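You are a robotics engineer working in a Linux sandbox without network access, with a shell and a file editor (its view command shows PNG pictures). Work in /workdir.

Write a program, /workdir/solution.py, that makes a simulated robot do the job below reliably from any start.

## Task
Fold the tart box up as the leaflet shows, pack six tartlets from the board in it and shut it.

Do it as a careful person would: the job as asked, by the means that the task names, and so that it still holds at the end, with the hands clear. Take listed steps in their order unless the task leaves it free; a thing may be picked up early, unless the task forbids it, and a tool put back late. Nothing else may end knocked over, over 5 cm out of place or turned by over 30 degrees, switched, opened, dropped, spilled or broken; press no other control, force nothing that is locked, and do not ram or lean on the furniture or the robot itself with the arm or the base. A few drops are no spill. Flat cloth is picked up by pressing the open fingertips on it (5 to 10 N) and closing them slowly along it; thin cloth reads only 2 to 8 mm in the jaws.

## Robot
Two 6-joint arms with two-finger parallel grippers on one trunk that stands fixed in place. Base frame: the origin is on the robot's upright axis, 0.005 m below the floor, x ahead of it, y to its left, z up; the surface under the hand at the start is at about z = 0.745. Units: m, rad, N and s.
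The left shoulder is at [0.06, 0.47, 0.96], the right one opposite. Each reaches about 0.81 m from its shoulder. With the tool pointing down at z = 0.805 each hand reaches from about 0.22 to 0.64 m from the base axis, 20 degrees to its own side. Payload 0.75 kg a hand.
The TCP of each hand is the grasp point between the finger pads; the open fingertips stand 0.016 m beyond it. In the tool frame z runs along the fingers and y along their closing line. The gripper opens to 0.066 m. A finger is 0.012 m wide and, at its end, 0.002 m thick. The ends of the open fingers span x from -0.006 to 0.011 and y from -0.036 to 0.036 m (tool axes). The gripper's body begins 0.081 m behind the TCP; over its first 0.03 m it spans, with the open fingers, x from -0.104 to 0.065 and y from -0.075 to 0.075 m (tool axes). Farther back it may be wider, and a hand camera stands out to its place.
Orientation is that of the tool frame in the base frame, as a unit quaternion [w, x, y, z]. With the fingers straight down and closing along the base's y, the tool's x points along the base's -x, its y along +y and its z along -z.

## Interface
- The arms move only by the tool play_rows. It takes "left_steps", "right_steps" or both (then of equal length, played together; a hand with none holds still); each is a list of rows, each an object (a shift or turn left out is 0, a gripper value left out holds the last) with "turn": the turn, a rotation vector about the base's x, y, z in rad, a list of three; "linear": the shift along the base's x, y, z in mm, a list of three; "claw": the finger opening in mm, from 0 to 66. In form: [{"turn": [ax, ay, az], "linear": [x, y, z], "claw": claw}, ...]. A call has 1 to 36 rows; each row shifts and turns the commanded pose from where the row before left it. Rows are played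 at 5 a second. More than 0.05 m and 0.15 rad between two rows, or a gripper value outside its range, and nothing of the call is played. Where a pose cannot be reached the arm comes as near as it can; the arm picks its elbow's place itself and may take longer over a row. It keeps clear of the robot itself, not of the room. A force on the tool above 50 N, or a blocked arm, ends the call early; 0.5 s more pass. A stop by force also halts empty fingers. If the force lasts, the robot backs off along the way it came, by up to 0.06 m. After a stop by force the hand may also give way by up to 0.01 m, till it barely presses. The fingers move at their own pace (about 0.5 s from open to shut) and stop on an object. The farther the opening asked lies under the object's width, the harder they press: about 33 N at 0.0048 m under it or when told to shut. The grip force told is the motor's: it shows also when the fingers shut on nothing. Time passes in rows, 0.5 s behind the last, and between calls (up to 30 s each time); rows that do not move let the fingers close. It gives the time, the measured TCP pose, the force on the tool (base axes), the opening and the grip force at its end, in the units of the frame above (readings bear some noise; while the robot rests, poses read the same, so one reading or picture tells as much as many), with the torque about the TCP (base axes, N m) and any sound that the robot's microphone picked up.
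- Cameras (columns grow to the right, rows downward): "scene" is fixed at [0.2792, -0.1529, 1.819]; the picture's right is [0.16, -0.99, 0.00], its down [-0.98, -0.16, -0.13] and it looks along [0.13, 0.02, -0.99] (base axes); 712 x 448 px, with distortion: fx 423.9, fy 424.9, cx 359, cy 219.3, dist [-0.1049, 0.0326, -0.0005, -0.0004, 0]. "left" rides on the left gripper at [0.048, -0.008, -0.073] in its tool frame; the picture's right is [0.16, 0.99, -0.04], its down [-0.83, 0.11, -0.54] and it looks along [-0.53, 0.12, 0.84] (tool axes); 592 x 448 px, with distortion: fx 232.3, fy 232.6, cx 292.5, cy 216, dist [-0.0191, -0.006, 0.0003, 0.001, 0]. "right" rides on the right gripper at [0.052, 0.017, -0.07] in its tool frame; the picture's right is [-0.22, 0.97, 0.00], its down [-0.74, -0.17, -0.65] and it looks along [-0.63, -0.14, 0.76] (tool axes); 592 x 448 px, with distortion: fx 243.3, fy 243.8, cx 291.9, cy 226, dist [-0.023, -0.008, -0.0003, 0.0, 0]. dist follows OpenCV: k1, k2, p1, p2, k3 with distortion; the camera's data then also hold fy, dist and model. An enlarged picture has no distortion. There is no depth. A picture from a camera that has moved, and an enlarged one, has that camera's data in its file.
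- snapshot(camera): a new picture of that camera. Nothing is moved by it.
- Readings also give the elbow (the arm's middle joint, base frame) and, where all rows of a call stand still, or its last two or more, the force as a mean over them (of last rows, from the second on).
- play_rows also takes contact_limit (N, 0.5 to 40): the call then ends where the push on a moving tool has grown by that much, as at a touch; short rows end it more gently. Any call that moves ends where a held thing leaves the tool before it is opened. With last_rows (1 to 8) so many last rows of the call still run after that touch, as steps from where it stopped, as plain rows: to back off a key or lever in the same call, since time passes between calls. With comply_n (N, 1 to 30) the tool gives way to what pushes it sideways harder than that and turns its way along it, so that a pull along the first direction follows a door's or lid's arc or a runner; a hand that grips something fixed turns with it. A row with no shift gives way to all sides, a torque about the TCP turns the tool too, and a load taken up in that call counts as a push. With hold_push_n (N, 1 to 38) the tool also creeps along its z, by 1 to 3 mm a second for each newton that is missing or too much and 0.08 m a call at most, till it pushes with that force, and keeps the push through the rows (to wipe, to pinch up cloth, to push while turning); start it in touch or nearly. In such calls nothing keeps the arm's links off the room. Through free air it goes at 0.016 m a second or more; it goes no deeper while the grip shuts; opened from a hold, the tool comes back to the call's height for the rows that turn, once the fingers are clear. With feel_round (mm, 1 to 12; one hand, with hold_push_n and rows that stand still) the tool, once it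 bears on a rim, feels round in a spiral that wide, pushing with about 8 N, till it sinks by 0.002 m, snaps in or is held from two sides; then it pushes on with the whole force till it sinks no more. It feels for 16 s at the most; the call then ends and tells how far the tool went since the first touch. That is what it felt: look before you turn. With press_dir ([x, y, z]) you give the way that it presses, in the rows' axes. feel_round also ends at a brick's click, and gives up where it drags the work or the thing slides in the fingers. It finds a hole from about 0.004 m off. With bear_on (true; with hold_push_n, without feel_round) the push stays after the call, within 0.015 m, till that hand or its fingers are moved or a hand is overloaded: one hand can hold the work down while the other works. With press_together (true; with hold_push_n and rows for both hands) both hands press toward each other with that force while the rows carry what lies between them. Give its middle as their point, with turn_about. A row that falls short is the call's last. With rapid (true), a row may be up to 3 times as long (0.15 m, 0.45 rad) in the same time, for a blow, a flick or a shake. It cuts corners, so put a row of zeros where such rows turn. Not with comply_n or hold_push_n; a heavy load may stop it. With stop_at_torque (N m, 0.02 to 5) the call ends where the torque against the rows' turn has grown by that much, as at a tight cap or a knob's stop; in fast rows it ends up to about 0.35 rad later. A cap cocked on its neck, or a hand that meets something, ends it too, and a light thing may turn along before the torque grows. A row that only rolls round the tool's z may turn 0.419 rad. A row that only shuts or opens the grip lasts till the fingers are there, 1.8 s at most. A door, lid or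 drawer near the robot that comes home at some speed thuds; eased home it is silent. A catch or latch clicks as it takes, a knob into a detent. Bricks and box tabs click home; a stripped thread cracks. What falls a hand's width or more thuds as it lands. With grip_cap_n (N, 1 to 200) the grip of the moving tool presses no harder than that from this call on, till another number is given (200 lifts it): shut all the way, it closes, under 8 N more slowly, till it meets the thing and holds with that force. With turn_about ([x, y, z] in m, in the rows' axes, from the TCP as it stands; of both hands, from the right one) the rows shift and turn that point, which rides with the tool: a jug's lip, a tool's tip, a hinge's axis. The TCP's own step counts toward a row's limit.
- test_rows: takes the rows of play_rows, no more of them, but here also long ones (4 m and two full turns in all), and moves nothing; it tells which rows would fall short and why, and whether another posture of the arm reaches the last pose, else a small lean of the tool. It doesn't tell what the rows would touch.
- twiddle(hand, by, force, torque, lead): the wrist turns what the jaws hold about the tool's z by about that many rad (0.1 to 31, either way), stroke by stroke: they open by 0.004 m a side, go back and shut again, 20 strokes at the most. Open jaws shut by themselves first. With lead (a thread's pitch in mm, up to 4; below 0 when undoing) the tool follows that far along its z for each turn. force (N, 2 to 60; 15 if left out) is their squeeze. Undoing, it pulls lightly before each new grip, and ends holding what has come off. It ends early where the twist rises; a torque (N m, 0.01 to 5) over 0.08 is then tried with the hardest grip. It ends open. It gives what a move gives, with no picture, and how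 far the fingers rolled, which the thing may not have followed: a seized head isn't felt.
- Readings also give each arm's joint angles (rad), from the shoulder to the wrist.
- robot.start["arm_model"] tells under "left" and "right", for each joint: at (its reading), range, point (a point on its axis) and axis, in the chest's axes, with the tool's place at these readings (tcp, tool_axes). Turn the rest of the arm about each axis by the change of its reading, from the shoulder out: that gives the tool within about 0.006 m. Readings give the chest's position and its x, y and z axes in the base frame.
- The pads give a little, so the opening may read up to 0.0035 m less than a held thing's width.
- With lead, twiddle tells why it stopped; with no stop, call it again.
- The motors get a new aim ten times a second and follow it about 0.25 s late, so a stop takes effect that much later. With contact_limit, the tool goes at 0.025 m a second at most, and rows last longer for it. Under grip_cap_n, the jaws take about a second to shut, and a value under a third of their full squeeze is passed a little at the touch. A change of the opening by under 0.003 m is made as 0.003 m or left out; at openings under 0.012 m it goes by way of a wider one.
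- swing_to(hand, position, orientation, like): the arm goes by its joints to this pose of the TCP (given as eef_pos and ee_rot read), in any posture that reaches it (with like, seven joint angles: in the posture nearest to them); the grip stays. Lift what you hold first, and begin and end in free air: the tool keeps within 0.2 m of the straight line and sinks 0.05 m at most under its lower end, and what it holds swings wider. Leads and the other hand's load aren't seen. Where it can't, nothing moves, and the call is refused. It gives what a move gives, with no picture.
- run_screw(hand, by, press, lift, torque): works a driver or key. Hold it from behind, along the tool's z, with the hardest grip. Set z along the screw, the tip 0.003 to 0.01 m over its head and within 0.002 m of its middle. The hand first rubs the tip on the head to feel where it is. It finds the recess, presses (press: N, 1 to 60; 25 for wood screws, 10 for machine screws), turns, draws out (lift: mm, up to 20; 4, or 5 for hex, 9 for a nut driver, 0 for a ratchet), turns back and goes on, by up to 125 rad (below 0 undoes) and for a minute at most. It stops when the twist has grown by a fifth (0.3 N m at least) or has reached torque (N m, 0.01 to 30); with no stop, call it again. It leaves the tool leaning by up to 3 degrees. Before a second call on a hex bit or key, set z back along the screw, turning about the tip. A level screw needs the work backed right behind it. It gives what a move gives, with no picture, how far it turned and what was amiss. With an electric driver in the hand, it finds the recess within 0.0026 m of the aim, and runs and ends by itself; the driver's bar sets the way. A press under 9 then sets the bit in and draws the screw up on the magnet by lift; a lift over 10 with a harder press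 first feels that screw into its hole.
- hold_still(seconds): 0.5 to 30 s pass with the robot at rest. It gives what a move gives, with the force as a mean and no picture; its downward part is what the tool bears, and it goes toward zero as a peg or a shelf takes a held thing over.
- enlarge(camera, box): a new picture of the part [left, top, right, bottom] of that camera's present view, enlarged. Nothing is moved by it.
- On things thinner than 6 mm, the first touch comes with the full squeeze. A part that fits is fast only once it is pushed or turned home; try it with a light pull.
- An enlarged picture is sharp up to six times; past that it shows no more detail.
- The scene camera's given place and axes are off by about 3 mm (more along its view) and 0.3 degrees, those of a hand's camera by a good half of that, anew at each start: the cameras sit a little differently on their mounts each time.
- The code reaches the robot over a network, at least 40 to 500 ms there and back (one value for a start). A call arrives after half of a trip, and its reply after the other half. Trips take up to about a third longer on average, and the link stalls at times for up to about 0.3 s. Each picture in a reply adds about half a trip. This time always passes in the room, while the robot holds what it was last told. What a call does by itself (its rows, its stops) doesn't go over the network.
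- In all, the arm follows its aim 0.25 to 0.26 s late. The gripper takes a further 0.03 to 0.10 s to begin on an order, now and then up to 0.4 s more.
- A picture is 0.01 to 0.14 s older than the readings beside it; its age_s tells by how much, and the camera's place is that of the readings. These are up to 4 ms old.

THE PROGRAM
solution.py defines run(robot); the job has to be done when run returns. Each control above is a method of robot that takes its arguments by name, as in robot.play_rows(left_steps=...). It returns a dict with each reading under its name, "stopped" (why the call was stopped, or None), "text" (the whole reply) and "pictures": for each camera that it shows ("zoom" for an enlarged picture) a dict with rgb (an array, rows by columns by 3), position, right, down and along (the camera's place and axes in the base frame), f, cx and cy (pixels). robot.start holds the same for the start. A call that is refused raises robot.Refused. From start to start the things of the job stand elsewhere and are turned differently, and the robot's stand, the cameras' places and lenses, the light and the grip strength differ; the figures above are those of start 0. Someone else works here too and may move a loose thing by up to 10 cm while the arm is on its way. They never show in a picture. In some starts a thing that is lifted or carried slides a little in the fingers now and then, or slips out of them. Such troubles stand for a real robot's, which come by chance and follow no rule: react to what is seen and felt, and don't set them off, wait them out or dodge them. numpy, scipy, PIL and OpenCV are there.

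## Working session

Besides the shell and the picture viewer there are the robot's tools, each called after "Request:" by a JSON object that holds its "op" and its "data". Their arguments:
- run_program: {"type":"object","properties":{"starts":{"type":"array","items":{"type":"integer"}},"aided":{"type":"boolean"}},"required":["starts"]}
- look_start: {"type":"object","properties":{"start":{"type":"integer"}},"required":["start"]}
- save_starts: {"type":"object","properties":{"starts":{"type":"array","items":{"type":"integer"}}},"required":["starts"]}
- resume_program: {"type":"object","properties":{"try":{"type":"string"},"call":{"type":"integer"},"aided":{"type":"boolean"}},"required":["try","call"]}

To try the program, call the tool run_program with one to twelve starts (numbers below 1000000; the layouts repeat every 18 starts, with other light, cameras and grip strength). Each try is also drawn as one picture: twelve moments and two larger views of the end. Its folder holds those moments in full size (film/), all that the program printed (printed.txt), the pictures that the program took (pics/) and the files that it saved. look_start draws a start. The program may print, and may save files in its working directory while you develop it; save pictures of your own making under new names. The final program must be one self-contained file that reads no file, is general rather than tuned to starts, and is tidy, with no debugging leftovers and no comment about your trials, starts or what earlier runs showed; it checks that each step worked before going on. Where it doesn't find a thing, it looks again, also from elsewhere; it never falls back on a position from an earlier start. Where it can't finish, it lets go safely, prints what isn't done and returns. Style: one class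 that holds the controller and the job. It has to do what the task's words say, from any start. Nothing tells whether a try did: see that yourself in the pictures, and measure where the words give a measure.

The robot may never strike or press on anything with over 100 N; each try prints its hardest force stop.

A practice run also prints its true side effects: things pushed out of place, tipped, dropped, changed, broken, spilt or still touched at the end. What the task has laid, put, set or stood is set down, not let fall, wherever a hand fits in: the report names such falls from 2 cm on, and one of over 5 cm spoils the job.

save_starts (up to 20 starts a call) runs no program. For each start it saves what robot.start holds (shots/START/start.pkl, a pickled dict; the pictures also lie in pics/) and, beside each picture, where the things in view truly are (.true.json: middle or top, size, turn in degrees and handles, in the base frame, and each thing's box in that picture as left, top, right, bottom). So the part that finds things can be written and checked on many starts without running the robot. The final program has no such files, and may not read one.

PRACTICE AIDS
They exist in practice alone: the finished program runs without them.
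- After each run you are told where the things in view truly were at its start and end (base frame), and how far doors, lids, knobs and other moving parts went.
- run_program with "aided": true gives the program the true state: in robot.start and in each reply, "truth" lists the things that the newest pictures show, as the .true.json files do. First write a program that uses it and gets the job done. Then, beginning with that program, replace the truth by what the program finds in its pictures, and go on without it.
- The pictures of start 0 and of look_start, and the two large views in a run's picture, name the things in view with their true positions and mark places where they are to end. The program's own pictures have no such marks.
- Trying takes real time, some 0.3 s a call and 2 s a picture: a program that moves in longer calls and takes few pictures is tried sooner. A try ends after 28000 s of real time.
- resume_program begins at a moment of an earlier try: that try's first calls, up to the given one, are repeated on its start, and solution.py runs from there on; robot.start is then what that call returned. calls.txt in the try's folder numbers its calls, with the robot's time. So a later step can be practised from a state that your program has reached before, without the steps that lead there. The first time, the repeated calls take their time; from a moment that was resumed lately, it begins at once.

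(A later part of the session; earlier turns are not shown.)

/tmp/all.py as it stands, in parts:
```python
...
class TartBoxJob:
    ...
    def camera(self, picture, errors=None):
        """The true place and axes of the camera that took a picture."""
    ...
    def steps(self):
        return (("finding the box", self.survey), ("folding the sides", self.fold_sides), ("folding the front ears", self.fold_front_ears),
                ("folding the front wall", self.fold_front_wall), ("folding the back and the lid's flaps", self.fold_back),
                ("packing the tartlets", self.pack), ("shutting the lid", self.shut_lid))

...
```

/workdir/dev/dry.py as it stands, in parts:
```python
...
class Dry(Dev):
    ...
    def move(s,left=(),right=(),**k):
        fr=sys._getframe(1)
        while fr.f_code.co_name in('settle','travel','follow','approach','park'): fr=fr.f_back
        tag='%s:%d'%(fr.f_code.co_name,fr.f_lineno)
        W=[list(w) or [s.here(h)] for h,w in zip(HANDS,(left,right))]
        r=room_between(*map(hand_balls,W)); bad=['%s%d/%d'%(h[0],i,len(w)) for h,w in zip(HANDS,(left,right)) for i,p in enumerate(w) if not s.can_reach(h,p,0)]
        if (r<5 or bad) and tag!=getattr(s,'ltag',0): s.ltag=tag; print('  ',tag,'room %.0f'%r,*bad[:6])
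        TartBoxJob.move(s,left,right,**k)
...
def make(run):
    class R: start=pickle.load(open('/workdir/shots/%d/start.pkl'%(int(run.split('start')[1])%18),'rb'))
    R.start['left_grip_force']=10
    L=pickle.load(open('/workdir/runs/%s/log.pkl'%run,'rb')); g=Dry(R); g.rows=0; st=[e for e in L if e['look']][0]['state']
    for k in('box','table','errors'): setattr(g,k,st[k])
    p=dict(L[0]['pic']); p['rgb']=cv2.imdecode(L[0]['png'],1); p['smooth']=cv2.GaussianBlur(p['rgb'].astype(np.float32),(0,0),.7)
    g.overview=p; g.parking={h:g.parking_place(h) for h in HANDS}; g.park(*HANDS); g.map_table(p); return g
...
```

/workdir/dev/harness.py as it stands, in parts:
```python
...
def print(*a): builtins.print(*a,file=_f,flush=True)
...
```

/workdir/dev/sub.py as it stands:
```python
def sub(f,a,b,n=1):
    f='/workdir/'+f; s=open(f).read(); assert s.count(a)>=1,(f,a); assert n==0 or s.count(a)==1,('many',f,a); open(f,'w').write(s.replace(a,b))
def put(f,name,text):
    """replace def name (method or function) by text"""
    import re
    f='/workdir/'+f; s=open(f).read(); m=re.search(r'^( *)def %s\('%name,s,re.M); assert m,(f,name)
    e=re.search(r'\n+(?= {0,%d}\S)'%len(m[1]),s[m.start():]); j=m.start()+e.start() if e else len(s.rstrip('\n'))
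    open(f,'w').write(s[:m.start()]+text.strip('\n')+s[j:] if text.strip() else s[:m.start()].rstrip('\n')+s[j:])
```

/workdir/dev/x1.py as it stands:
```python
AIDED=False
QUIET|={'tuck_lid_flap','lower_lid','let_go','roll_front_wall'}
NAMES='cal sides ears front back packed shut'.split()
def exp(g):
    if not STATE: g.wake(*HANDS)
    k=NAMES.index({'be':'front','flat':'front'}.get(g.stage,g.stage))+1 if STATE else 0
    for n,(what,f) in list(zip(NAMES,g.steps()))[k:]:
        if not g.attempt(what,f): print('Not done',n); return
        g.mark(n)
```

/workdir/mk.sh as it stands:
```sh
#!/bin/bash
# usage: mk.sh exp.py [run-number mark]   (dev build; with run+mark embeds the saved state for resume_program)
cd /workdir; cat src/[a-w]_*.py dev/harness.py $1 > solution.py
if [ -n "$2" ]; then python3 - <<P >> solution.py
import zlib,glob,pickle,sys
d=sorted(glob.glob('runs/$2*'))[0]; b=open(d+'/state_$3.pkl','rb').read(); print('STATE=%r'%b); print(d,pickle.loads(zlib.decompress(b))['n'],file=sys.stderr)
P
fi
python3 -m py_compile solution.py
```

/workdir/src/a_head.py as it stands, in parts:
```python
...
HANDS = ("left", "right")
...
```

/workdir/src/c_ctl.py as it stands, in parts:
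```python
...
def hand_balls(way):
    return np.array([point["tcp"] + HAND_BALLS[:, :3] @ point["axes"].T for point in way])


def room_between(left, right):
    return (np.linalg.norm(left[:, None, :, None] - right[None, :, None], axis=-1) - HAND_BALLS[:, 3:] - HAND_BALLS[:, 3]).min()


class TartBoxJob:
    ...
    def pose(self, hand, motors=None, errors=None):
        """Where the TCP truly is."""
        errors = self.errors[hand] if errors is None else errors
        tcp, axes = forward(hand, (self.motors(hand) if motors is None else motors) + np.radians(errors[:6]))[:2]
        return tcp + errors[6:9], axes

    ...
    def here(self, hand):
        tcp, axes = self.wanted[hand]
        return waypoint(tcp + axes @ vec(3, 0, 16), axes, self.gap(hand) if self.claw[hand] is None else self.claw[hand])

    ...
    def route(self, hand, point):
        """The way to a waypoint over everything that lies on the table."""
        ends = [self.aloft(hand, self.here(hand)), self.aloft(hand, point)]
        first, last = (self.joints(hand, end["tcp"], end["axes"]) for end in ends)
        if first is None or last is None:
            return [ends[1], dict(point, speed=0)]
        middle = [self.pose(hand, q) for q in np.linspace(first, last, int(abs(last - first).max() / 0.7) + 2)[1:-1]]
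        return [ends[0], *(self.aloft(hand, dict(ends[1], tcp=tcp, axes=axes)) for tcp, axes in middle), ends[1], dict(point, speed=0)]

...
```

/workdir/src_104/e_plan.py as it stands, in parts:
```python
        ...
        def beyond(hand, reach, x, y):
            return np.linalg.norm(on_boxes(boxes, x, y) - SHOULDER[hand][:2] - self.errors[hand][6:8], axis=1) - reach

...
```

```bash
cd /workdir && cat src/d_see.py src/e_plan.py
```

```text
    # ---- Seeing

    def picture(self, camera, reply=None):
        pictures = (reply or self.call("snapshot", camera=camera))["pictures"]
        picture = dict(pictures.get("zoom") or pictures[camera], camera=camera)
        picture["smooth"] = cv2.GaussianBlur(picture["rgb"].astype(np.float32), (0, 0), 0.7)
        eye, axes = np.array(picture["position"]) * 1000, np.c_[picture["right"], picture["down"], picture["along"]]
        if camera in HANDS:
            tcp, tool = self.read_pose(camera)
            picture["motors"], eye, axes = self.motors(camera), (eye - tcp) @ tool, tool.T @ axes
        picture["mount"] = eye, axes
        return picture

    def close_up(self, places, margin):
        """An enlarged scene picture of some places and their surroundings."""
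        whole = self.overview
        eye, axes = self.camera(whole)
        pixels = project(whole, (places - eye) @ axes)
        margin *= whole["f"] / (eye[2] - self.table)
        box = np.clip([pixels.min(0) - margin, pixels.max(0) + margin], 0, whole["rgb"].shape[1::-1])
        return self.picture("scene", self.call("enlarge", camera="scene", box=box.astype(int).ravel().tolist()))

    def camera(self, picture, errors=None):
        """The true place and axes of the camera that took a picture."""
        eye, axes = picture["mount"]
        if picture["camera"] not in HANDS:
            return eye, axes
        errors = self.errors[picture["camera"]] if errors is None else errors
        tcp, tool = self.pose(picture["camera"], picture["motors"], errors)
        return tcp + tool @ (eye + errors[9:12]), tool @ turn(np.radians(errors[12:])) @ axes

    def box_frame(self, box=None):
        x, y, yaw = self.box if box is None else box
        return vec(x, y, self.table), about(Z, yaw)

    def box_outline(self):
        origin, axes = self.box_frame()
        return origin + place_points(panel_frames(self.angles), RIM_PANEL, RIM_POINT) @ axes.T

    def seen_from_box(self, camera, box=None):
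        origin, axes = self.box_frame(box)
        return (camera[0] - origin) @ axes, axes.T @ camera[1]

    def top_view(self, picture, height=0.0, grid=GRID):
        """The picture laid onto a grid of places, at a height over the table."""
        eye, axes = self.camera(picture)
        points = (np.dstack([grid, np.full(grid.shape[:2], self.table + height)]) - eye) @ axes
        return sample(picture["smooth"], project(picture, points)) * (points[..., 2:] > 0.5 * np.linalg.norm(points, axis=2)[..., None])

    def table_and_card(self, picture):
        """Which cells of GRID show bare table, and which show something white."""
        view = self.top_view(picture)
        green, light = greenness(view), view[..., 1]
        middle = (abs(GRID - (470, 200)) < (200, 500)).all(2) & (light > 60)
        table_green = np.percentile(green[middle], 85)
        table_light = np.median(light[middle & (abs(green - table_green) < 0.04)])
        bright = middle & (light > table_light) & (green < table_green - 0.08) & (green > table_green - 0.4)
        card_green = np.median(green[bright]) if bright.any() else table_green - 0.25
        share = (green - card_green) / (table_green - card_green)
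        return (share > 0.55) & (light > 0.45 * table_light), (abs(share) < 0.45) & (light > 0.75 * table_light)

    def search_box(self, picture, yaws):
        """The place and yaw at which the box's plan best covers something white with table around it."""
        table, card = (mask.astype(np.float32) for mask in self.table_and_card(picture))
        frames, best = panel_frames(self.angles), (-np.inf, None)
        for yaw in yaws:
            shape = np.zeros((191, 191), np.float32)
            for name, (axes, shift) in frames.items():
                corners = (panel_edges(PANELS[name][3])[0] @ axes.T + shift) @ about(Z, yaw).T
                cv2.fillConvexPoly(shape, np.round(corners[:, 1::-1] / CELL + 95).astype(np.int32), 1)
            border = cv2.dilate(shape, np.ones((9, 9))) - shape
            score = sum(cv2.filter2D(image, -1, kernel, borderType=cv2.BORDER_CONSTANT)
                        for image, kernel in ((0.3 * card - 2 * table, shape), (table - 3 * card, border)))
            if score.max() > best[0]:
                best = score.max(), vec(*GRID[np.unravel_index(score.argmax(), score.shape)], yaw)
        return best[1]

    def find_blank(self):
        """Find the flat blank; its known size also gives the table's height."""
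        def model(x, picture):
            eye, axes = self.seen_from_box(self.camera(picture), x[:3])
            return eye - Z * x[3], axes, {}

        table = self.table
        for view in self.searching_views():
            self.box = self.search_box(view, np.arange(-180, 180, 3))
            for enlarged in (False, True):
                picture = self.close_up(self.box_outline(), 25) if enlarged else self.picture("scene")
                x, good, bad = fit_outline([picture], model, np.r_[self.box, 0], vec(15, 15, 4, 8), (8, 5, 3, 2))
                self.box, self.table = x[:3], self.table + x[3]
            print("blank", self.box, round(self.table, 1), good, bad)  # DEV
            if good > 2 * bad + 50:
                return
            self.table = table
        raise Trouble("the flat box is not to be seen")

    def calibration_views(self, hand, count):
        """Poses from which the hand's camera sees the blank, picked to tell the most about the arm's errors."""
        origin, box_axes = self.box_frame()
        marks = origin + RIM_POINT[(abs(RIM_POINT[:, :2] - (0, 75)) > (120, 255)).any(1)][::5] @ box_axes.T
        picture, random, options = self.picture(hand, self.robot.start), np.random.default_rng(0), []
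        for _ in range(6000):
            at = vec(random.uniform(*LANE), origin[1] + random.uniform(-330, 330), self.table + random.uniform(100, 170))
            along = unit(origin + box_axes @ vec(random.uniform(-90, 90), random.uniform(-170, 300), 0) - at - Z * 90)
            point = waypoint(at, tool_axes(along, about(Z, random.uniform(0, 360))[0]), 66, speed=0)
            if along[2] > -cos(42) or at[0] - 200 * along[0] > LANE[1] + 50 or not self.can_reach(hand, point, 0.3):
                continue
            picture["motors"] = self.joints(hand, point["tcp"], point["axes"])
            cameras = [self.camera(picture, errors) for errors in np.r_[np.zeros((1, 15)), np.diag(ARM_ERRORS) / 100]]
            pixels = np.array([project(picture, (marks - eye) @ axes) for eye, axes in cameras])
            shown = (abs(pixels[0] - (296, 105)) < (270, 85)).all(1) & (unit(marks - cameras[0][0]) @ cameras[0][1][:, 2] > 0.6)
            if shown.sum() >= 14:
                slope = (pixels[1:] - pixels[0])[:, shown].reshape(15, -1) * 100 / np.sqrt(shown.sum())
                options.append((slope @ slope.T, picture["motors"], point))
            if len(options) == 150:
                break
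        known, chosen = np.eye(15), []
        for _ in range(min(count, len(options))):
            chosen.append(options.pop(int(np.argmax([np.linalg.slogdet(known + option[0])[1] for option in options]))))
            known += chosen[-1][0]
        q = self.motors(hand)
        while chosen:
            _, q, point = chosen.pop(int(np.argmin([abs(option[1] - q).max() for option in chosen])))
            yield point

    def calibrate(self, hand, count):
        """Learn the arm's errors from pictures of the flat blank."""
        def model(errors, picture):
            return *self.seen_from_box(self.camera(picture, errors)), {}

        pictures = []
        for point in list(self.calibration_views(hand, count)):
            self.travel(hand, point)
            pictures.append(self.picture(hand))
        errors, good, bad = fit_outline(pictures, model, self.errors[hand], ARM_ERRORS, (40, 30, 20, 12, 6, 3, 3), np.zeros(15))
        self.errors[hand] = errors
        self.wanted[hand] = self.pose(hand)
        print(hand, errors.round(2), good, bad)  # DEV

    def at(self, place, along, closing, claw, box=None, push=(0, 0, 0), **more):
        """A waypoint given in the box's frame."""
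        origin, axes = self.box_frame(box)
        return waypoint(origin + axes @ place, axes @ tool_axes(along, closing), claw, push=axes @ push, **more)

    def fit_box(self, pictures, loose):
        """The box's place and its loose creases' angles that fit the pictures, and how many outline points fit and don't."""
        def model(x, picture):
            return *self.seen_from_box(self.camera(picture), x[:3]), {**self.angles, **dict(zip(loose, x[3:]))}

        start = np.r_[self.box, [self.angles[name] for name in loose]]
        return fit_outline(pictures, model, start, vec(8, 8, 2, *loose.values()), (30, 20, 12, 8, 4, 3))

    def view_from_above(self, place, height):
        """A picture of a place on the table from the nearer hand's camera."""
        hand = min(HANDS, key=lambda name: np.linalg.norm(SHOULDER[name][:2] - place))
        self.hover(hand, vec(*place, self.table), [about(Z, yaw)[0] for yaw in range(0, 360, 45)], height)
        picture = self.picture(hand)
        self.park(hand)
        return picture

    def searching_views(self):
        """Pictures of the whole table: from the scene camera, and then from a hand's if the hands are free."""
        yield self.picture("scene")
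        yield self.picture("scene")
        if all(map(self.is_parked, HANDS)):
            yield self.view_from_above(vec(400, 200), 330)

    def look(self, loose=(), hands=()):
        """Correct the box's place, and the angles of the loose creases (name: how far each may be off).

        If the box isn't where it was left, it is sought all over the table. Returns the pictures that were used.
        """
        def fit(bonus=0):
            pictures = [self.close_up(self.box_outline(), 40)] + [self.picture(hand) for hand in hands]
            x, good, bad = self.fit_box(pictures, loose)
            return dict(score=2 * good - bad + bonus, good=good, bad=bad, x=x, pictures=pictures)

        loose, before = dict(loose), self.box
        best, views = fit(60), self.searching_views()
        for wide in (45, 180, 180):
            view = best["good"] < 0.8 * best["bad"] + 10 and next(views, None)
            if view:
                print("search", best["good"], best["bad"])  # DEV
                self.box = self.search_box(view, before[2] + np.arange(-wide, wide, 3))
                best = max(best, fit(), key=lambda found: found["score"])
        self.counts = best["good"], best["bad"]  # DEV
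        if best["good"] < 0.3 * best["bad"] + 20:
            self.box = before
            if all(map(self.is_parked, HANDS)):
                raise Trouble("the box is not to be seen")
        else:
            self.box = best["x"][:3]
            self.angles.update(zip(loose, best["x"][3:]))
        return best["pictures"]

    def edge_angle(self, picture, name, least_fit):
        """A flap's angle, from where its cut edge shows as a brown line. That of a flat flap doesn't show."""
        parent, out = PANELS[name][:2]
        edge = (RIM_PANEL == list(PANELS).index(name)) & (RIM_OUT @ (PANELS[parent][1] if name.endswith("ear") else out) > 0.5)
        eye, axes = self.seen_from_box(self.camera(picture))
        width = int(4 * picture["f"] / eye[2]) * 2 + 1
        brown = cv2.GaussianBlur(np.log((picture["smooth"][..., 0] + 8) / (picture["smooth"][..., 2] + 8)), (0, 0), width / 10)
        lines = cv2.GaussianBlur(cv2.morphologyEx(brown, cv2.MORPH_TOPHAT, np.ones((width, width))), (0, 0), width / 8)
        angles = np.arange(-5.0, 126)
        points = np.array([place_points(panel_frames({**self.angles, name: angle}), RIM_PANEL[edge], RIM_POINT[edge]) for angle in angles])
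        fit = sample(lines, project(picture, (points - eye) @ axes)).mean(1)
        print("edge", "".join(w[0] for w in name.split()), angles[fit.argmax()], round(fit.max(), 3))  # DEV
        return angles[fit.argmax()] if fit.max() > least_fit else 0.0

    def inspect(self, *flaps):
        """With the hands out of the way, see where the box is and how far these flaps stay folded."""
        self.park(*HANDS)
        picture = self.look(dict.fromkeys(flaps, 10))[0]
        for name in flaps:
            if name.endswith(("side", "ear", "wing")):
                self.angles[name] = self.edge_angle(picture, name, 0.03)

    def insist(self, step, enough, *flaps):
        """Do a step again and again till its flaps are seen to stay folded far enough."""
        self.vigour = dict.fromkeys(HANDS, 1.0)
        for _ in range(3):
            unfolded = [name for name in flaps if self.angles[name] < enough]
            if not unfolded:
                return
            try:
                step(*unfolded)
            except Trouble as trouble:
                print(f"Trouble folding the {unfolded[0]}: {trouble}")
                self.let_go()
            self.inspect(*flaps)
        if any(self.angles[name] < enough - 4 for name in flaps):
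            raise Trouble(f"the {flaps[0]} won't stay folded")

    # ---- Where on the table the box is worked on

    def map_table(self, picture):
        """Note the table's top, the board, and what else stands about."""
        def cleaned(mask):
            mask = cv2.morphologyEx(mask.astype(np.uint8), cv2.MORPH_OPEN, np.ones((3, 3)))
            return cv2.morphologyEx(mask, cv2.MORPH_CLOSE, np.ones((9, 9)))

        def filled(cells):
            return cv2.fillConvexPoly(np.zeros(GRID.shape[:2], np.uint8), cv2.convexHull(np.round(cells).astype(np.int32)), 1)

        def largest(mask):
            outlines = cv2.findContours(cleaned(mask), cv2.RETR_EXTERNAL, cv2.CHAIN_APPROX_SIMPLE)[0]
            if not outlines:
                raise Trouble("the table or the board is not to be seen")
            return filled(max(outlines, key=cv2.contourArea))

        view, (table, white) = self.top_view(picture), self.table_and_card(picture)
        own = filled((self.box_outline()[:, :2] - GRID[0, 0])[:, ::-1] / CELL)
        self.support = largest(table | own)
        self.board = largest(self.support & (view[..., 0] > 1.35 * view[..., 2] + 5) & ~table & ~white & (1 - own))
        tall = cleaned(white & self.support & (1 - cv2.dilate(own | self.board, np.ones((5, 5)))))
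        tartlets = cv2.dilate(cleaned(yellowness(view) > 0.36) & self.support & (1 - own), np.ones((7, 7)))
        self.heights = np.minimum(tall * 6 + 1.9 * depth_in(tall), 270) + self.board * BOARD + tartlets * TARTLET_HEIGHT
        self.room = depth_in(self.heights == 0) - depth_in(self.heights > 0)

    def clearance(self, boxes):
        """How far the box, as it is now, would be from other things at each of these places."""
        outline = place_points(panel_frames(self.angles), RIM_PANEL, RIM_POINT)[:, :2].astype(np.float32)
        corners = cv2.convexHull(outline)[:, 0]
        points = [a + (b - a) * part for a, b in zip(corners, np.roll(corners, 1, 0)) for part in np.arange(0, 1, 25 / np.linalg.norm(b - a))]
        points += [(0, y) for y in range(-80, 260, 40)]
        return np.min([on_grid(self.room, on_boxes(boxes, *point)) for point in points], 0)

    def work_place(self, step, *later):
        """The best place for the box for a step of the job, and if may be for later ones; where it lies, if that will do."""
        boxes = np.stack(np.meshgrid(np.arange(300, 460, 4), np.arange(-60, 400, 4), np.arange(-20, 21, 2.5)), -1).reshape(-1, 3)
        boxes = np.r_[[self.box], boxes]

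        def beyond(hand, reach, x, y):
            return np.linalg.norm(on_boxes(boxes, x, y) - SHOULDER[hand][:2] - self.errors[hand][6:8], axis=1) - reach

        def too_near(x, *ys):
            return 2 * (PLINTH_EDGE + self.errors["left"][6] + 25 - np.max([on_boxes(boxes, x, y)[:, 0] for y in ys], 0))

        def too_low(x, y, height):
            return (on_grid(self.heights, on_boxes(boxes, x, y)) - height) / 2

        shortfalls = {
            "left side": [too_near(-189, -45, 45), beyond("left", 550, 100, 0)],
            "right side": [too_near(-125, 0), beyond("left", 550, 110, 0), too_low(185, 0, 90)],
            "left front ear": [too_near(-184, -126), beyond("left", 560, -60, -126), 0.5 * beyond("right", 690, 50, -170)],
            "right front ear": [beyond("left", 552, 100, -126), too_low(195, -100, 90)],
            "front": [too_near(-170, 45), 12 - on_grid(self.room, on_boxes(boxes, -68, -215)), 0.5 * beyond("right", 700, -68, -66),
                      2 * beyond("right", 745, -68, -66), beyond("left", 560, 96, 0), too_low(170, 0, 100)],
            "back": [too_near(-184, 121), 0.5 * beyond("right", 670, -96, -46), beyond("left", 550, 100, 0), too_low(192, 100, 105)],
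            "right lid wing": [too_near(-90, 290), beyond("left", 530, 130, 230)],
            "left lid wing": [too_near(-174, 205, 250), beyond("left", 530, 130, 230)],
            "packing": [too_near(-172, -110), 0.1 * beyond("right", 570, 56, 32), beyond("left", 560, -96, 45), beyond("left", 620, 0, -16)],
        }
        general = [2 * (16 - self.clearance(boxes))] + [50 - 50 * on_grid(self.support, on_boxes(boxes, -85, y)) for y in (-80, 80, 260)]
        cost = (np.maximum(shortfalls[step] + general, 0) ** 2).sum(0) + 0.3 * (boxes[:, 2] ** 2 + np.linalg.norm(boxes - self.box, axis=1))
        if cost[0] < cost.min() + 100:
            return self.box
        cost += sum(0.1 * (np.maximum(shortfalls[name], 0) ** 2).sum(0) for name in later) + 1000 * (cost > cost.min() + 50)
        return boxes[cost.argmin()]

    def slide_way(self, goal):
        """The places through which the box gets to the goal with the most room to spare."""
        count = int(max(np.linalg.norm((goal - self.box)[:2]) / 12, abs(goal - self.box)[2] / 2.5)) + 2
        bows = [vec(x, y, 0) for x in range(-60, 61, 20) for y in range(-60, 61, 20)]
        ways = np.linspace(self.box, goal, count) + np.array([np.outer(sin(np.linspace(0, 180, count)), bow) for bow in bows])
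        squeeze = np.maximum(20 - self.clearance(ways.reshape(-1, 3)), 0).reshape(len(bows), -1)
        return ways[((squeeze ** 2).mean(1) + 0.3 * np.linalg.norm(bows, axis=1)).argmin()]
```

```bash
cd /workdir && cat src/g_front.py
```

```text
    # ---- The sides and the front

    def fold_side(self, name):
        self.carry(name, *FRONT_STEPS)
        self.raise_flap(name, 44)
        self.carry(name, *FRONT_STEPS)
        self.crease(name)

    def fold_sides(self):
        for name in sorted(SIDE_WALLS, key=lambda name: self.flap(name)["effort"]):
            self.insist(self.fold_side, 70, name)

    def leaning(self, hand, lean, aside=0.0):
        """The way the fingers point, in the box's frame, when a hand leans back towards its shoulder."""
        origin, axes = self.box_frame()
        return unit((origin - SHOULDER[hand]) * (1, 1, 0)) @ axes @ about(Z, -aside) * sin(lean) - Z * cos(lean)

    def ear_ways(self, name, far=158):
        """Ways for the left hand to twist an ear in by its free end. Its side leans out, so that the ear clears the base."""
        wall, out, _, corners = PANELS[name]
        up = PANELS[wall][1]

        def twisting(first, sense):
            angles = np.r_[np.linspace(first, far, 12), far, np.linspace(far, rest_angle(far), 8)]
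            way = pinching([self.astride(name, {wall: 82, name: angle}, (up * 127.5 + out * (abs(corners[1][1]) - 17))[:2], -up, sense)
                            for angle in angles], 40 if first == self.angles[name] else 54)
            # Where the wrist can't turn all the way, the open hand pushes the ear through the first part.
            aside = self.box_frame()[1] @ (up * 0.8 - out * 0.14) * (first - self.angles[name])
            return [shifted(point, aside) for point in way[:2]] + [dict(way[1], speed=8)] + way[2:]

        return [twisting(first, sense) for first in (self.angles[name], max(self.angles[name], 52)) for sense in (1, -1)]

    def fold_front_ear(self, name):
        """The right hand presses the blank down while the left folds the ear."""
        def pressing(x, along, sense):
            return [self.at(vec(0, -170, height) - PANELS[PANELS[name][0]][1] * x, along, np.cross(along, Z) * sense, 0, push=-Z * press, speed=5)
                    for height, press in ((70, 0), (12, 0), (CARD, 0), (CARD, 5), (CARD, 11))]

        self.carry(name, "front")
        way, hold = self.best_ways(left=self.ear_ways(name), right=[
            pressing(x, self.leaning("right", lean, aside), sense)
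            for x in (0, 20, 40, 75) for lean in range(28, 53, 4) for aside in (-15, 0, 15) for sense in (1, -1)])
        self.follow("right", hold, within=4)
        self.follow("left", way)
        self.angles[name] = 82
        self.move(right=hold[:0:-1])

    def fold_front_ears(self):
        for side in SIDES.values():
            self.insist(self.fold_front_ear, 74, side + " front ear")

    def over_front_wall(self, steps, sense, lean):
        """One fingertip `inside` the front wall's crease at a height, the other one outside."""
        return [dict(self.at(vec(55, inside - 86.5, height), -Z * cos(lean) + X * sin(lean), Y * sense, claw, finger=sense,
                             gap=max(claw, inside), push=-Z * press, speed=5), hold=(sense, lean)) for inside, height, claw, press in steps]

    def tipped(self, grip, edge, degrees):
        """Where a hand that grips the box must go to tip it over one of its bottom edges."""
        origin, axes = self.box_frame()
        pivot, tilt = origin + axes @ edge, about(axes @ unit(np.cross(Z, edge)), degrees)
        return dict(grip, tcp=pivot + tilt @ (grip["tcp"] - pivot), axes=tilt @ grip["axes"], push=np.zeros(3), speed=5)

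    def roll_front_wall(self):
        """The left hand tips the box; the right gets a finger under the front wall, stands it up and rolls it over.

        Returns the way by which that finger eases off and presses again.
        """
        def sweep(leans, aside):
            steps = [(back - 135, 70, 0, 0), (back - 120, 9, 0, 0), (-88, 11, 0, 0)]
            steps += [(-84 * cos(a), 84 * sin(a), 2 * sin(a), 2 * cos(a)) for a in range(18, 91, 12)]
            steps += [(11, 81, 4, -2), (20, 74, 3, -4), (25, 64, 2, -6), (27, 55, 1, -8), (27, 50, 1, -8)]
            steps += [(24, 62, 0, 0), (28, 68, 0, 0), (23, 68, 0, 0), (27, 60, 2, -4), (29, 50, 3, -7)]
            return [self.at(vec(-68, s - 86.5, z), self.leaning("right", np.interp(s, (-88, 0), leans), aside), Y, 40, finger=-1,
                            push=vec(0, ahead, up), speed=8) for s, z, ahead, up in steps]

        def grip(flap):
            upright = self.on_wall(flap, 89, 28, speed=5)
            tipped = self.tipped(upright, X * 100, 9)
            return taking(self.on_wall(flap, self.angles["left side"], 28), 36) + [upright, tipped, shifted(tipped, self.box_frame()[1] @ Y * back)]

        # Where the finger has no room to come down before the blank, the box draws back for it.
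        back = next((by for by in (0, 16) if all(on_grid(self.heights, on_boxes(self.box[None], x, y + by)) <= top
                                                 for x in (-80, -56) for y, top in ((-215, 0), (-240, BOARD)))), 30)
        later = self.over_front_wall([(37, 50, 54, 0)], -1, -8)
        hold, way = self.best_ways(left=[grip(flap) for flap in self.flaps("left side") if flap["crease"][1] > 20 and not flap["skew"]],
                                   right=[sweep((first, last), aside) for first in (35, 40) for last in (35, 40, 45, 50, 55, 60)
                                          for aside in (-20, -10, 0, 12, 20)], keep_clear=later)
        upright, tipped = hold[-3:-1]
        self.follow("left", hold)
        self.follow("right", way[:3])
        self.move([tipped] + [dict(upright, push=-Z * press) for press in (0, 10, 20)])
        self.move(right=way[3:-5])
        self.move(leaving(upright))
        self.angles.update({"front wall": 90, "wall top": 90, "inner wall": 5, "left side": 90, "right side": 90,
                            "left front ear": 90, "right front ear": 90})
        return way[-5:]

    def seat_far_ear(self, easing):
        """With the far side held upright and the right finger easing off, the far ear slips in under the front wall's top."""
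        way = self.best_ways(left=[taking(self.on_wall(flap, 88, 28), 36) + [self.on_wall(flap, 92, 28, push=-Z * 20)]
                                   for flap in self.flaps("right side")])
        self.follow("left", way)
        self.move(right=easing)
        self.move(leaving(way[-1]))

    def take_over_front_wall(self, easing):
        """The left hand sets a finger on the inner wall, which gives when nothing props it; then the right hand lifts off."""
        take = [(37, 110, 54, 0), (37, 58, 54, 0), (37, 49, 54, 4), (37, 40, 54, 4), (22, 10, 24, 4)]
        for _ in range(6):
            self.seat_far_ear(easing)
            way = self.best_ways(left=[self.over_front_wall(take, sense, lean) for sense in (1, -1) for lean in (-8, 0, 8)])[:-1]
            self.follow("left", way, within=2)
            if self.pose("left")[0][2] < way[-1]["tcp"][2] + 5.5:
                self.move(right=[shifted(easing[-1], Z * 25, push=Z * 2), backed(shifted(easing[-1], Z * 25), 30, 40)])
                return way[0]["hold"]
            self.move(way[1::-1])
        raise Trouble("the inner wall won't turn down")

    def tuck_inner_wall(self, hold):
        """One finger of the left hand backs the front wall while the other turns the inner wall down to its slots."""
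        down = [(36, 34, 48, 4), (34, 28, 40, 3), (30, 25, 32, 2), (26, 23, 27, 2), (23, 18, 23.5, 2), (22, 12, 23.5, 3), (22, 10, 23.5, 4)]
        squeeze = [(20, 10, 0, 2), (14, 12, 0, 1)] + [(10, 14, 0, 0)] * 5
        self.look()
        self.move(self.over_front_wall(down, *hold))
        for _ in range(8):
            self.move(self.over_front_wall(squeeze, *hold))
            if self.gap("left") < 10.5:
                break
        self.angles["inner wall"] = 90

    def press_tabs_home(self, hold):
        """While the left hand pinches the two walls together, the right presses on their top till both tabs have clicked."""
        def pressing(lean, aside):
            return [self.at(vec(-68, -74, height), self.leaning("right", lean, aside), Y, 40, finger=-1, speed=5) for height in (80, 62, 50)]

        above, near, top = self.best_ways(right=[pressing(lean, aside) for lean in range(35, 61, 5) for aside in (-20, -10, 0, 12, 20)])
        down = self.box_frame()[1] @ vec(0, 0.15, -1)
        for _ in range(3):
            self.move(self.over_front_wall([(10, 13, 0, press) for press in (0, 8, 16, 16, 16)], *hold))
            self.settle("right", [dict(above, speed=0), near], 2)
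            for press in (8, 16, 24, 32):
                self.move(right=[dict(top, push=down * press * part) for part in (0.5, 1, 1, 1, 1)])
                if self.clicks >= 2:
                    break
            self.move(self.over_front_wall([(10, 13, 0, 0), (11, 13, 12, 0), (14, 13, 18, 0)] + [(22, 13, 36, 0)] * 3, *hold))
            if self.clicks >= 2:
                break
            self.move(right=[top, near])
        self.move(self.over_front_wall([(22, 70, 36, 0)], *hold))
        self.move(right=[top, above])
        self.inspect("front wall")
        if self.clicks < 2:
            raise Trouble("the front wall's tabs won't click home")

    def fold_front_wall(self):
        self.look()
        self.carry("front")
        self.clicks = 0
        easing = self.roll_front_wall()
        self.look()
        hold = self.take_over_front_wall(easing)
        self.tuck_inner_wall(hold)
        self.press_tabs_home(hold)
```

```bash
cd /workdir && ./mk.sh dev/x1.py && cat > /tmp/t.py <<'E'
exec(open('/workdir/dev/dry.py').read().split("if __name__")[0])
old=Dry.move
def mv(s,left=(),right=(),**k):
    W=[list(w) or [s.here(h)] for h,w in zip(HANDS,(left,right))]
    r=room_between(*map(hand_balls,W))
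    if r<5:
        print('room',round(r))
        for i,p in enumerate(W[0]):
            rr=[round(room_between(hand_balls([p]),hand_balls([q]))) for q in W[1]]
            if min(rr)<20: print('  L',i,len(W[0]),p['tcp'].round(),rr, [q['tcp'].round() for q in W[1]][:2])
    TartBoxJob.move(s,left,right,**k)
Dry.move=mv
g=make('105_start44'); print(g.parking['left']['tcp'],g.parking['right']['tcp'],g.camera(g.overview)[0])
for n,f in g.steps()[1:]: print(n); 'pack' in n or f()
E
python3 /tmp/t.py
```

```text
[ 82.1 218.  996. ] [ 289.3 -576.9  996. ] [ 250.2  760.2 1484.2]
folding the sides
goal left side [404.  240.   -2.5] [79.1]
folding the front ears
room -7
  L 2 6 [361.  73. 947.] [-7] [array([318.,  69., 762.])]
room 5
  L 1 4 [251. 115. 962.] [5, 173, 386, 508, 508] [array([318.,  69., 846.]), array([ 482., -198.,  922.])]
folding the front wall
plan 63 1
room 4
  L 0 1 [309. 292. 789.] [88, 81, 73, 65, 55, 43, 30, 20, 10, 5, 4, 5] [array([323.,  87., 793.]), array([322.,  94., 809.])]
room -45
  L 1 4 [246. 118. 958.] [-45, 150, 403, 512, 512] [array([320., 178., 856.]), array([ 548., -143.,  941.])]
folding the back and the lid's flaps
goal back [404. 196.   0.] [109.5]
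packing the tartlets
shutting the lid
```

```bash
cd /workdir && python3 - <<'E'
exec(open('dev/sub.py').read())
sub('src/c_ctl.py','''        middle = [self.pose(hand, q) for q in np.linspace(first, last, int(abs(last - first).max() / 0.7) + 2)[1:-1]]
''','''        middle = np.linspace(first, last, int(abs(last - first).max() / 0.7) + 2)
        # The arm swivels in that half of the way in which it is drawn in.
        middle[:, 0] = np.interp(np.linspace(0, 2, len(middle)) - (last[2] > first[2]), (0, 1), (first[0], last[0]))
        middle = [self.pose(hand, q) for q in middle[1:-1]]
''')
E
./mk.sh dev/x1.py; python3 /tmp/t.py; python3 dev/dry.py 067_start{5,8,11} 095_start{0,3,4,6,9,12,16,17} 068_start{1,13} 091_start{2,10} 097_start14 102_start{25,33} 105_start36 2>&1 | grep -v '^goal'
```

```text
[ 82.1 218.  996. ] [ 289.3 -576.9  996. ] [ 250.2  760.2 1484.2]
folding the sides
goal left side [404.  240.   -2.5] [79.1]
folding the front ears
folding the front wall
plan 63 1
room 4
  L 0 1 [309. 292. 789.] [88, 81, 73, 65, 55, 43, 30, 20, 10, 5, 4, 5] [array([323.,  87., 793.]), array([322.,  94., 809.])]
folding the back and the lid's flaps
goal back [404. 196.   0.] [109.5]
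packing the tartlets
shutting the lid
067_start5
plan 63 -2
plan 64 3
   take_over_front_wall:1243 room 3
   inspect:894 room 1
dry ok, cpu 18 s, sim 733 s
067_start8
plan 63 2
plan 64 7
dry ok, cpu 18 s, sim 742 s
067_start11
plan 269 17
   fold_front_ear:1174 room 484 r4/5
   fold_front_ear:1177 room 65 r0/4 r1/4 r2/4 r3/4
plan 216 110
   fold_back_ears:1328 room 70 l7/8
dry ok, cpu 22 s, sim 865 s
095_start0
plan 63 -4
plan 64 1
   take_over_front_wall:1243 room 4
   take_over_front_wall:1245 room 4
dry ok, cpu 17 s, sim 746 s
095_start3
plan 62 -4
   roll_front_wall:1223 room -1
   roll_front_wall:1224 room -1
   inspect:894 room 1
dry ok, cpu 17 s, sim 752 s
095_start4
plan 62 1
plan 63 5
dry ok, cpu 17 s, sim 741 s
095_start6
plan 62 2
plan 62 3
   take_over_front_wall:1243 room 3
   inspect:894 room 3
dry ok, cpu 19 s, sim 747 s
095_start9
plan 61 4
plan 64 8
dry ok, cpu 20 s, sim 821 s
095_start12
plan 63 1
plan 64 5
dry ok, cpu 18 s, sim 739 s
095_start16
plan 61 10
plan 63 6
dry ok, cpu 18 s, sim 746 s
095_start17
plan 63 2
plan 64 6
dry ok, cpu 19 s, sim 738 s
068_start1
plan 63 9
dry ok, cpu 18 s, sim 741 s
068_start13
plan 63 2
plan 64 6
dry ok, cpu 18 s, sim 739 s
091_start2
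plan 63 1
plan 64 5
dry ok, cpu 18 s, sim 741 s
091_start10
plan 63 6
dry ok, cpu 18 s, sim 736 s
097_start14
plan 61 -3
plan 60 8
   take_over_front_wall:1243 room -9
dry ok, cpu 18 s, sim 734 s
102_start25
plan 63 0
plan 64 5
   take_over_front_wall:1243 room 5
dry ok, cpu 18 s, sim 740 s
102_start33
plan 63 -1
plan 64 4
   take_over_front_wall:1243 room 4
dry ok, cpu 18 s, sim 738 s
105_start36
plan 20026 49
   fold_front_ear:1175 room 63 l4/6 l5/6
   let_go:657 room 165 r4/6
plan 20026 49
   fold_front_ear:1175 room 63 l4/6 l5/6
   let_go:657 room 165 r4/6
plan 20026 49
   fold_front_ear:1175 room 63 l4/6 l5/6
   let_go:657 room 165 r4/6
TROUBLE the right front ear won't stay folded ['<module>:38', 'fold_front_ears:1181', 'insist:914']
```

```bash
cd /workdir && python3 - <<'E'
exec(open('dev/sub.py').read())
sub('src/e_plan.py','''"right front ear": [beyond("left", 552, 100, -126), too_low''','''"right front ear": [beyond("left", 552, 100, -126), 5 * beyond("left", 565, 100, -126), too_low''')
E
./mk.sh dev/x1.py; python3 dev/dry.py 067_start11 105_start36 095_start9 2>&1; cat src/i_pack.py src/j_shut.py
```

```text
067_start11
goal right side [368. 304.   5.] [16.]
goal left side [388. 300.  10.] [8.]
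goal left front ear [376.  304.    7.5] [16.]
plan 269 17
   fold_front_ear:1174 room 484 r4/5
   fold_front_ear:1177 room 65 r0/4 r1/4 r2/4 r3/4
goal right front ear [372. 304.   5.] [16.]
goal front [380.  304.    7.5] [16.]
goal back [404. 200.  10.] [8.]
plan 216 110
   fold_back_ears:1328 room 70 l7/8
goal right lid wing [368.  200.    2.5] [16.]
goal left lid wing [376.  204.   -2.5] [16.]
goal back [404.  204.    7.5] [16.]
dry ok, cpu 21 s, sim 865 s
105_start36
goal left side [436. 200. -20.] [81.6]
goal right front ear [424. 244. -15.] [135.]
goal front [456. 192. -15.] [89.5]
plan 63 -1
   roll_front_wall:1223 room 3
   roll_front_wall:1224 room 4
goal back [420.  164.  -17.5] [107.9]
goal right lid wing [456. 100.   0.] [100.]
goal back [420.  164.  -17.5] [135.]
dry ok, cpu 20 s, sim 774 s
095_start9
goal right side [376.  268.   12.5] [16.]
goal left side [384. 268.  15.] [14.4]
goal left front ear [376.  264.   12.5] [16.]
plan 61 4
goal front [388.  280.   17.5] [16.]
plan 64 8
goal back [428. 184.  20.] [14.4]
goal right lid wing [360.  156.    2.5] [16.]
goal left lid wing [412.  164.    7.5] [16.]
dry ok, cpu 20 s, sim 821 s

    # ---- Packing

    def filling_fit(self, picture, floor, places, margin):
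        """A grid around some places, and how well each point fits the round yellow filling of a tartlet standing at this height."""
        low, high = places[:, :2].min(0) - margin, places[:, :2].max(0) + margin
        grid = np.dstack(np.mgrid[low[0]:high[0], low[1]:high[1]])
        view = self.top_view(picture, floor + TARTLET_HEIGHT - 2, grid)
        slope = np.array(np.gradient(cv2.GaussianBlur(np.log(np.maximum(view @ vec(1, 1, -1), 0) + 20), (0, 0), 0.6)))
        offsets = np.mgrid[-25:26, -25:26]
        ring = np.exp(-(np.hypot(*offsets) - FILLING_RADIUS) ** 2 / 0.8)
        inwards = -offsets * ring / ring.sum() / FILLING_RADIUS
        fit = sum(cv2.filter2D(part / (np.hypot(*slope) + 0.02), -1, kernel) for part, kernel in zip(slope, inwards))
        return grid, fit * (cv2.blur(yellowness(view), (25, 25)) > 0.18)

    def find_tartlets(self, picture, floor, places, margin):
        """The tartlets near some places that stand at about this height: x, y and the height of their foot over the table."""
        grid, fit = self.filling_fit(picture, floor, places, margin)
        peaks = (fit > FILLING_FIT) & (fit == cv2.dilate(fit, np.ones((41, 41))))
        found, eye = grid[peaks][np.argsort(-fit[peaks])], self.camera(picture)[0]
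        feet = np.where(self.in_box(found), CARD, BOARD * on_grid(self.board, found))
        return np.c_[found + (found - eye[:2]) * ((floor - feet) / (eye[2] - self.table))[:, None], feet]

    def see_tartlets(self):
        """Where the tartlets stand. Those that the scene camera doesn't show are sought from above."""
        def views():
            for margin in (100, 250):
                yield self.close_up(np.c_[area, np.full(len(area), self.table)], margin), BOARD, area, margin
            yield self.view_from_above(self.box[:2], 190), CARD, area[-1:], 130
            yield self.view_from_above(area.mean(0), 250), BOARD, area, 150

        self.look({"back wall": 4, "lid": 2})
        self.map_table(self.picture("scene"))
        area, tartlets = np.r_[GRID[self.board > 0], [self.box[:2]]], np.zeros((0, 3))
        for view in views():
            for tartlet in self.find_tartlets(*view):
                if (np.linalg.norm(tartlets - tartlet, axis=1) > 30).all():
                    tartlets = np.r_[tartlets, [tartlet]]
            if len(tartlets) >= len(SEATS):
                break
            print("only", len(tartlets))  # DEV
        return tartlets[:len(SEATS)]

    def in_box(self, places):
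        return (abs((places[:, :2] - self.box[:2]) @ self.box_frame()[1][:2, :2]) < (96, 86)).all(1)

    def on_tartlet(self, place, yaw, lean, claw):
        """The fingers on both sides of a tartlet, the hand leaning about the line they close on."""
        axes = about(Z, yaw) @ about(Y, lean) @ tool_axes(-Z, Y)
        return waypoint(place + Z * (self.table + 19) + axes[:, 2] * 9.5, axes, claw, speed=12)

    def plan_transfer(self, tartlets, movable, goal, yaws):
        """The hand, the tartlet and the way of least effort to bring one of the movable tartlets to the goal."""
        def cost(hand, place, yaw, lean, claw, others):
            point = self.on_tartlet(place, yaw, lean, claw)
            effort = self.effort(hand, [shifted(point, Z * (CARRY_HEIGHT - place[2])), point])
            if effort > 100 or self.joints(hand, point["tcp"], point["axes"], JOINT_GIVE) is None:
                return np.inf
            tops = np.c_[tartlets[others] + Z * (self.table + TARTLET_HEIGHT), np.full(others.sum(), TARTLET_RADIUS)]
            return effort + np.interp(finger_room(point, np.r_[tops, rim]), (-20, -2, 3, 10), (600, 60, 15, 0))

        rim, inside, plans = np.c_[self.box_outline(), np.ones(len(RIM_POINT))], self.in_box(tartlets), []
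        endings = sorted((cost(hand, goal, yaw, lean, 57, ~(movable & inside)), hand, yaw, lean)
                         for hand in HANDS for yaw in yaws for lean in range(-36, 37, 9))
        for end_cost, hand, yaw, lean in endings:
            if end_cost < min([200] + [plan[0] for plan in plans]):
                for k in np.flatnonzero(movable):
                    opening, others = 58 if inside[k] else 66, np.arange(len(tartlets)) != k
                    plans += [(end_cost + cost(hand, tartlets[k], yaw + twist, lean, opening, others) + abs(twist) / 20,
                               hand, k, yaw, twist, lean, opening) for twist in range(-165, 166, 15)]
        for total, hand, k, yaw, twist, lean, opening in sorted(plans)[:200]:
            stations = np.r_[[(*tartlets[k], yaw + twist)],
                             np.linspace((*tartlets[k, :2], CARRY_HEIGHT, yaw + twist), (*goal[:2], CARRY_HEIGHT, yaw), 6), [(*goal, yaw)]]
            way = [self.on_tartlet(station[:3], station[3], lean, TARTLET_GRIP) for station in stations]
            if total < 250 + 250 * inside[k] and self.effort(hand, way) < 100:
                print("transfer", hand, round(total), tartlets[k], round(yaw), twist, lean)  # DEV
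                return hand, tartlets[k], way, opening
        return None

    def tartlet_offset(self, hand, place):
        """How far from a place the hand's camera sees a tartlet, or None. Its known size gives its height."""
        picture, found = self.picture(hand), []
        for rise in range(-9, 10):
            grid, fit = self.filling_fit(picture, place[2] + rise, place[None], 42)
            fit *= np.linalg.norm(grid - place[:2], axis=2) < 16
            found.append((fit.max(), *(grid.reshape(-1, 2)[fit.argmax()] - place[:2]), rise))
        print("offset", np.round(max(found), 2).round(1).tolist())  # DEV
        return np.array(max(found)[1:]) if max(found)[0] > FILLING_FIT else None

    def holds_tartlet(self, hand):
        tcp, axes = self.pose(hand)
        middle, ring = tcp + axes @ vec(3, 0, 7.5), np.c_[cos(np.arange(0, 360, 20)), sin(np.arange(0, 360, 20))]
        view = self.top_view(self.picture(hand), middle[2] - self.table, middle[:2] + np.multiply.outer((4, 8, 12), ring))
        print("holds", np.percentile(yellowness(view) * 100, (10, 50)).round(), round(self.gap(hand), 1), self.reading[hand + "_grip_force"])  # DEV
        return self.reading[hand + "_grip_force"] > 0.6 or np.median(yellowness(view)) > 0.21

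    def bring(self, hand, way):
        """Move with a tartlet. So light a grip is at times felt as lost, so the camera decides whether it is."""
        for _ in range(6):
            try:
                self.settle(hand, way, 2.5, carrying=True)
                return True
            except Trouble:
                if not self.holds_tartlet(hand):
                    return False
                way = way[np.argmin([np.linalg.norm(point["tcp"] - self.pose(hand)[0]) for point in way]):]
        self.settle(hand, way, 2.5)
        return True

    def transfer(self, hand, tartlet, way, opening, aside=np.zeros(3)):
        """Carry a tartlet along a way, low and lightly held, and tell whether it got there.

        It comes down `aside` of its goal, clear of its neighbours, and is then eased over.
        """
        self.approach(hand, [dict(way[1], claw=opening)] * 2)
        offset = self.tartlet_offset(hand, tartlet)
        if offset is None:
            return False
        way = [shifted(point, offset if k < 2 else offset * Z) for k, point in enumerate(way)]
        grasp, down = way[0], way[-1]
        self.settle(hand, [shifted(grasp, Z * 20, claw=opening)], 2.5)
        self.settle(hand, [dict(grasp, claw=opening)], 2.5)
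        self.move(**{hand: [grasp] * 8}, grip_cap_n=2)
        held = (self.bring(hand, [shifted(grasp, Z * 12, speed=5)]) and self.holds_tartlet(hand)
                and self.bring(hand, [*way[1:-2], shifted(way[-2], aside), shifted(down, aside + Z * 28)]) and self.holds_tartlet(hand)
                and self.bring(hand, [shifted(down, aside + Z * 5), shifted(down, Z * 4, speed=4)]))
        if held:
            self.move(**{hand: [dict(down, speed=2)]})
        released = dict(self.here(hand), claw=57)
        self.move(**{hand: [released] * 5})
        self.move(**{hand: [shifted(released, Z * 14, speed=4), self.aloft(hand, released)]})
        return held

    def pass_on(self, tartlets, movable):
        """Set a tartlet down on the part of the board that the other hand reaches."""
        spots = GRID[depth_in(self.board) > 34]
        spots = spots[(np.linalg.norm(spots[:, None] - tartlets[:, :2], axis=2) > 66).all(1)]
        for spot in spots[np.linalg.norm(spots - SHOULDER["left"][:2], axis=1).argsort()][:200:20]:
            plan = self.plan_transfer(tartlets, movable, np.r_[spot, BOARD], range(0, 360, 30))
            if plan:
                self.transfer(*plan)
                self.park(plan[0])
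                return
        raise Trouble("no tartlet is in reach")

    def pack(self):
        """Fill the seats. Only a tartlet that was set down counts; one that slipped into the box is taken up again."""
        if not self.filled.any():
            self.carry("packing")
        for _ in range(20):
            tartlets = self.see_tartlets()
            origin, axes = self.box_frame()
            seats = origin * (1, 1, 0) + SEATS @ axes.T
            seated = np.linalg.norm(tartlets[:, None] - seats, axis=2) < 16
            self.filled &= seated.any(0)
            if self.filled.all() or len(tartlets) != 6: print("tarts", ((tartlets - origin) @ axes)[self.in_box(tartlets), :2].round().astype(int).tolist(), len(tartlets))  # DEV
            if self.filled.all():
                return
            seat, loose = self.filled.argmin(), ~seated[:, self.filled].any(1)
            astray = loose & self.in_box(tartlets)
            plan = self.plan_transfer(tartlets, astray if astray.any() else loose, seats[seat], self.box[2] + vec(0, 180))
            if plan:
                self.filled[seat] = self.transfer(*plan, axes @ X * 6 * np.sign(SEATS[seat, 0]))
                self.park(plan[0])
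            else:
                self.pass_on(tartlets, loose)
        raise Trouble("the tartlets are not all in the box")

    # ---- Shutting

    def lengthwise(self, hold, place, lean, gap=0.0, finger=0, push=(0, 0), speed=10):
        """The front (-1) or rear (1) fingertip at a place (y, z) over the box's middle line, the hand leaning backwards."""
        sense, aside = hold
        along = (-Y * sin(lean) - Z * cos(lean)) * cos(aside) + X * sin(aside)
        return dict(self.at(vec(0, *place), along, (Y * cos(lean) - Z * sin(lean)) * sense, gap, finger=finger * sense, speed=speed,
                            push=vec(0, *push)), hold=hold, lean=lean)

    def lower_lid(self):
        """The right hand holds the box while the left swings the back wall up and the lid over."""
        def swing(hold):
            under = (383, 60, 24), (343, 30, 24), (243, 50, 24), (223, 54, 36), (203, 58, 48), (183, 62, 60), (163, 60, 66), (135, 57, 66)
            over = (84, 75, 50), (76, 95, 30), (67, 110, 10), (58, 110, 0), (49, 110, 0), (38, 110, 0), (28, 110, 0)
            return ([self.lengthwise(hold, (y, z), 45, gap, 1) for y, z, gap in under]
                    + [self.lengthwise(hold, on_lid(above, span), 45, gap, -1, -2 * vec(sin(above), cos(above))) for above, span, gap in over])

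        grip = self.hold_box()
        self.look()
        way = self.best_ways(left=[swing((sense, aside)) for sense in (1, -1) for aside in (0, 10, 20, -10)])
        self.follow("left", way[:-2], within=3)
        self.release_box(grip)
        self.move(way[-2:])
        self.angles.update({"back wall": 90, "lid": 62})
        self.look(LID_ANGLES)
        return way[0]["hold"]

    def tuck_lid_flap(self, behind):
        """The right hand takes the lid over by its front crease and folds the flap in, while the left backs the box."""
        def right(place, push=0.0):
            return self.lengthwise(way[0]["hold"], place, way[0]["lean"], way[0]["claw"], -1, (push, -2), speed=4)

        def left(push=0.0):
            return self.lengthwise(behind, (94, 28), 10, push=(-push, 0), speed=4)

        flap = self.angles["lid flap"] + 4
        way = self.best_ways(right=[
            [self.lengthwise((sense, aside), on_lid_flap(above, flap), -lean, 30 / (sin(lean) + 0.3 * cos(lean)) - 2, -1) for above in (45, 36, 28, 21)]
            for sense in (1, -1) for aside in (0, 12, 24) for lean in (25, 32, 39, 45)])
        self.follow("right", way)
        self.move([self.lengthwise(behind, place, lean) for place, lean in (((10, 120), 45), ((112, 75), 25), ((106, 28), 10))] + [left()])
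        pushes = np.linspace(0, 6, 8)
        self.move([left(push) for push in pushes], [right(on_lid_flap(20, angle), push) for angle, push in zip(np.linspace(flap, 103, 8), pushes)])
        for push in (6, 8, 10, 12, 14):
            self.move([left(push)] * 2, [right(on_lid_flap(20, 103), push)] * 2)
            print("tuck", push, self.lag("right") - self.lag("left"))  # DEV
            if self.lag("right")[1] < self.lag("left")[1] or push > 10:
                self.move(right=[right(on_lid_flap(above, 103), push - 1) for above in (17, 14.5, 12.3)])
                if self.lag("right")[2] > -7:
                    break
        else:
            raise Trouble("the lid's flap won't go in behind the front wall")
        self.move([left(push) for push in (4, 2, 0)], [right((y, 58), push) for y, push in ((-76, 4), (-77, 2), (-78, 0))])
        self.angles.update({"lid": 79, "lid flap": 98})
        self.look({**LID_ANGLES, "lid flap": 25})
        self.move([self.lengthwise(behind, place, lean) for place, lean in (((106, 30), 10), ((108, 72), 20), (on_lid(22, 105), 35), (on_lid(9, 105), 35))])
        self.move(right=[right((-86, 64)), dict(right((-125, 105)), speed=15)])

    def press_lid(self, behind):
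        for above, push in (6, 3), (3, 3), (0, 3), (0, 5), (0, 7), (0, 10), (0, 14):
            self.move([self.lengthwise(behind, on_lid(above, 110), 35, push=(-push / 3, -push), speed=4)] * 2)
            if self.tip_height("left") < on_lid(0, 110)[1] + 0.5:
                break
        self.move([self.lengthwise(behind, on_lid(above, 110), 35, speed=4) for above in (0, 8)])

    def lid_is_shut(self):
        """Whether the box's outline is that of a shut box rather than a sprung one, with no tartlets showing."""
        def fit(angles):
            self.angles.update(zip(LID_ANGLES, angles))
            _, good, bad = self.fit_box([picture], LID_ANGLES)
            print("fit", angles, good, bad)  # DEV
            return good / (good + bad + 20)

        middle = self.box_frame()[0][None]
        picture = self.close_up(np.r_[middle, middle + Z * 130], 170)
        shut = len(self.find_tartlets(picture, CARD, middle, 100)) < 2 and fit(LID_SHUT) > fit(LID_SPRUNG)
        self.angles.update(zip(LID_ANGLES, LID_SHUT if shut else LID_SPRUNG))
        return shut

    def shut_lid(self):
        if self.angles["lid"] > 20:
            if self.lid_is_shut():
                return
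            self.look(dict.fromkeys(LID_ANGLES, 12))
        behind = self.lower_lid()
        self.tuck_lid_flap(behind)
        self.press_lid(behind)
        self.park(*HANDS)
        self.call("hold_still", seconds=5)
        if not self.lid_is_shut():
            raise Trouble("the lid springs open")
```

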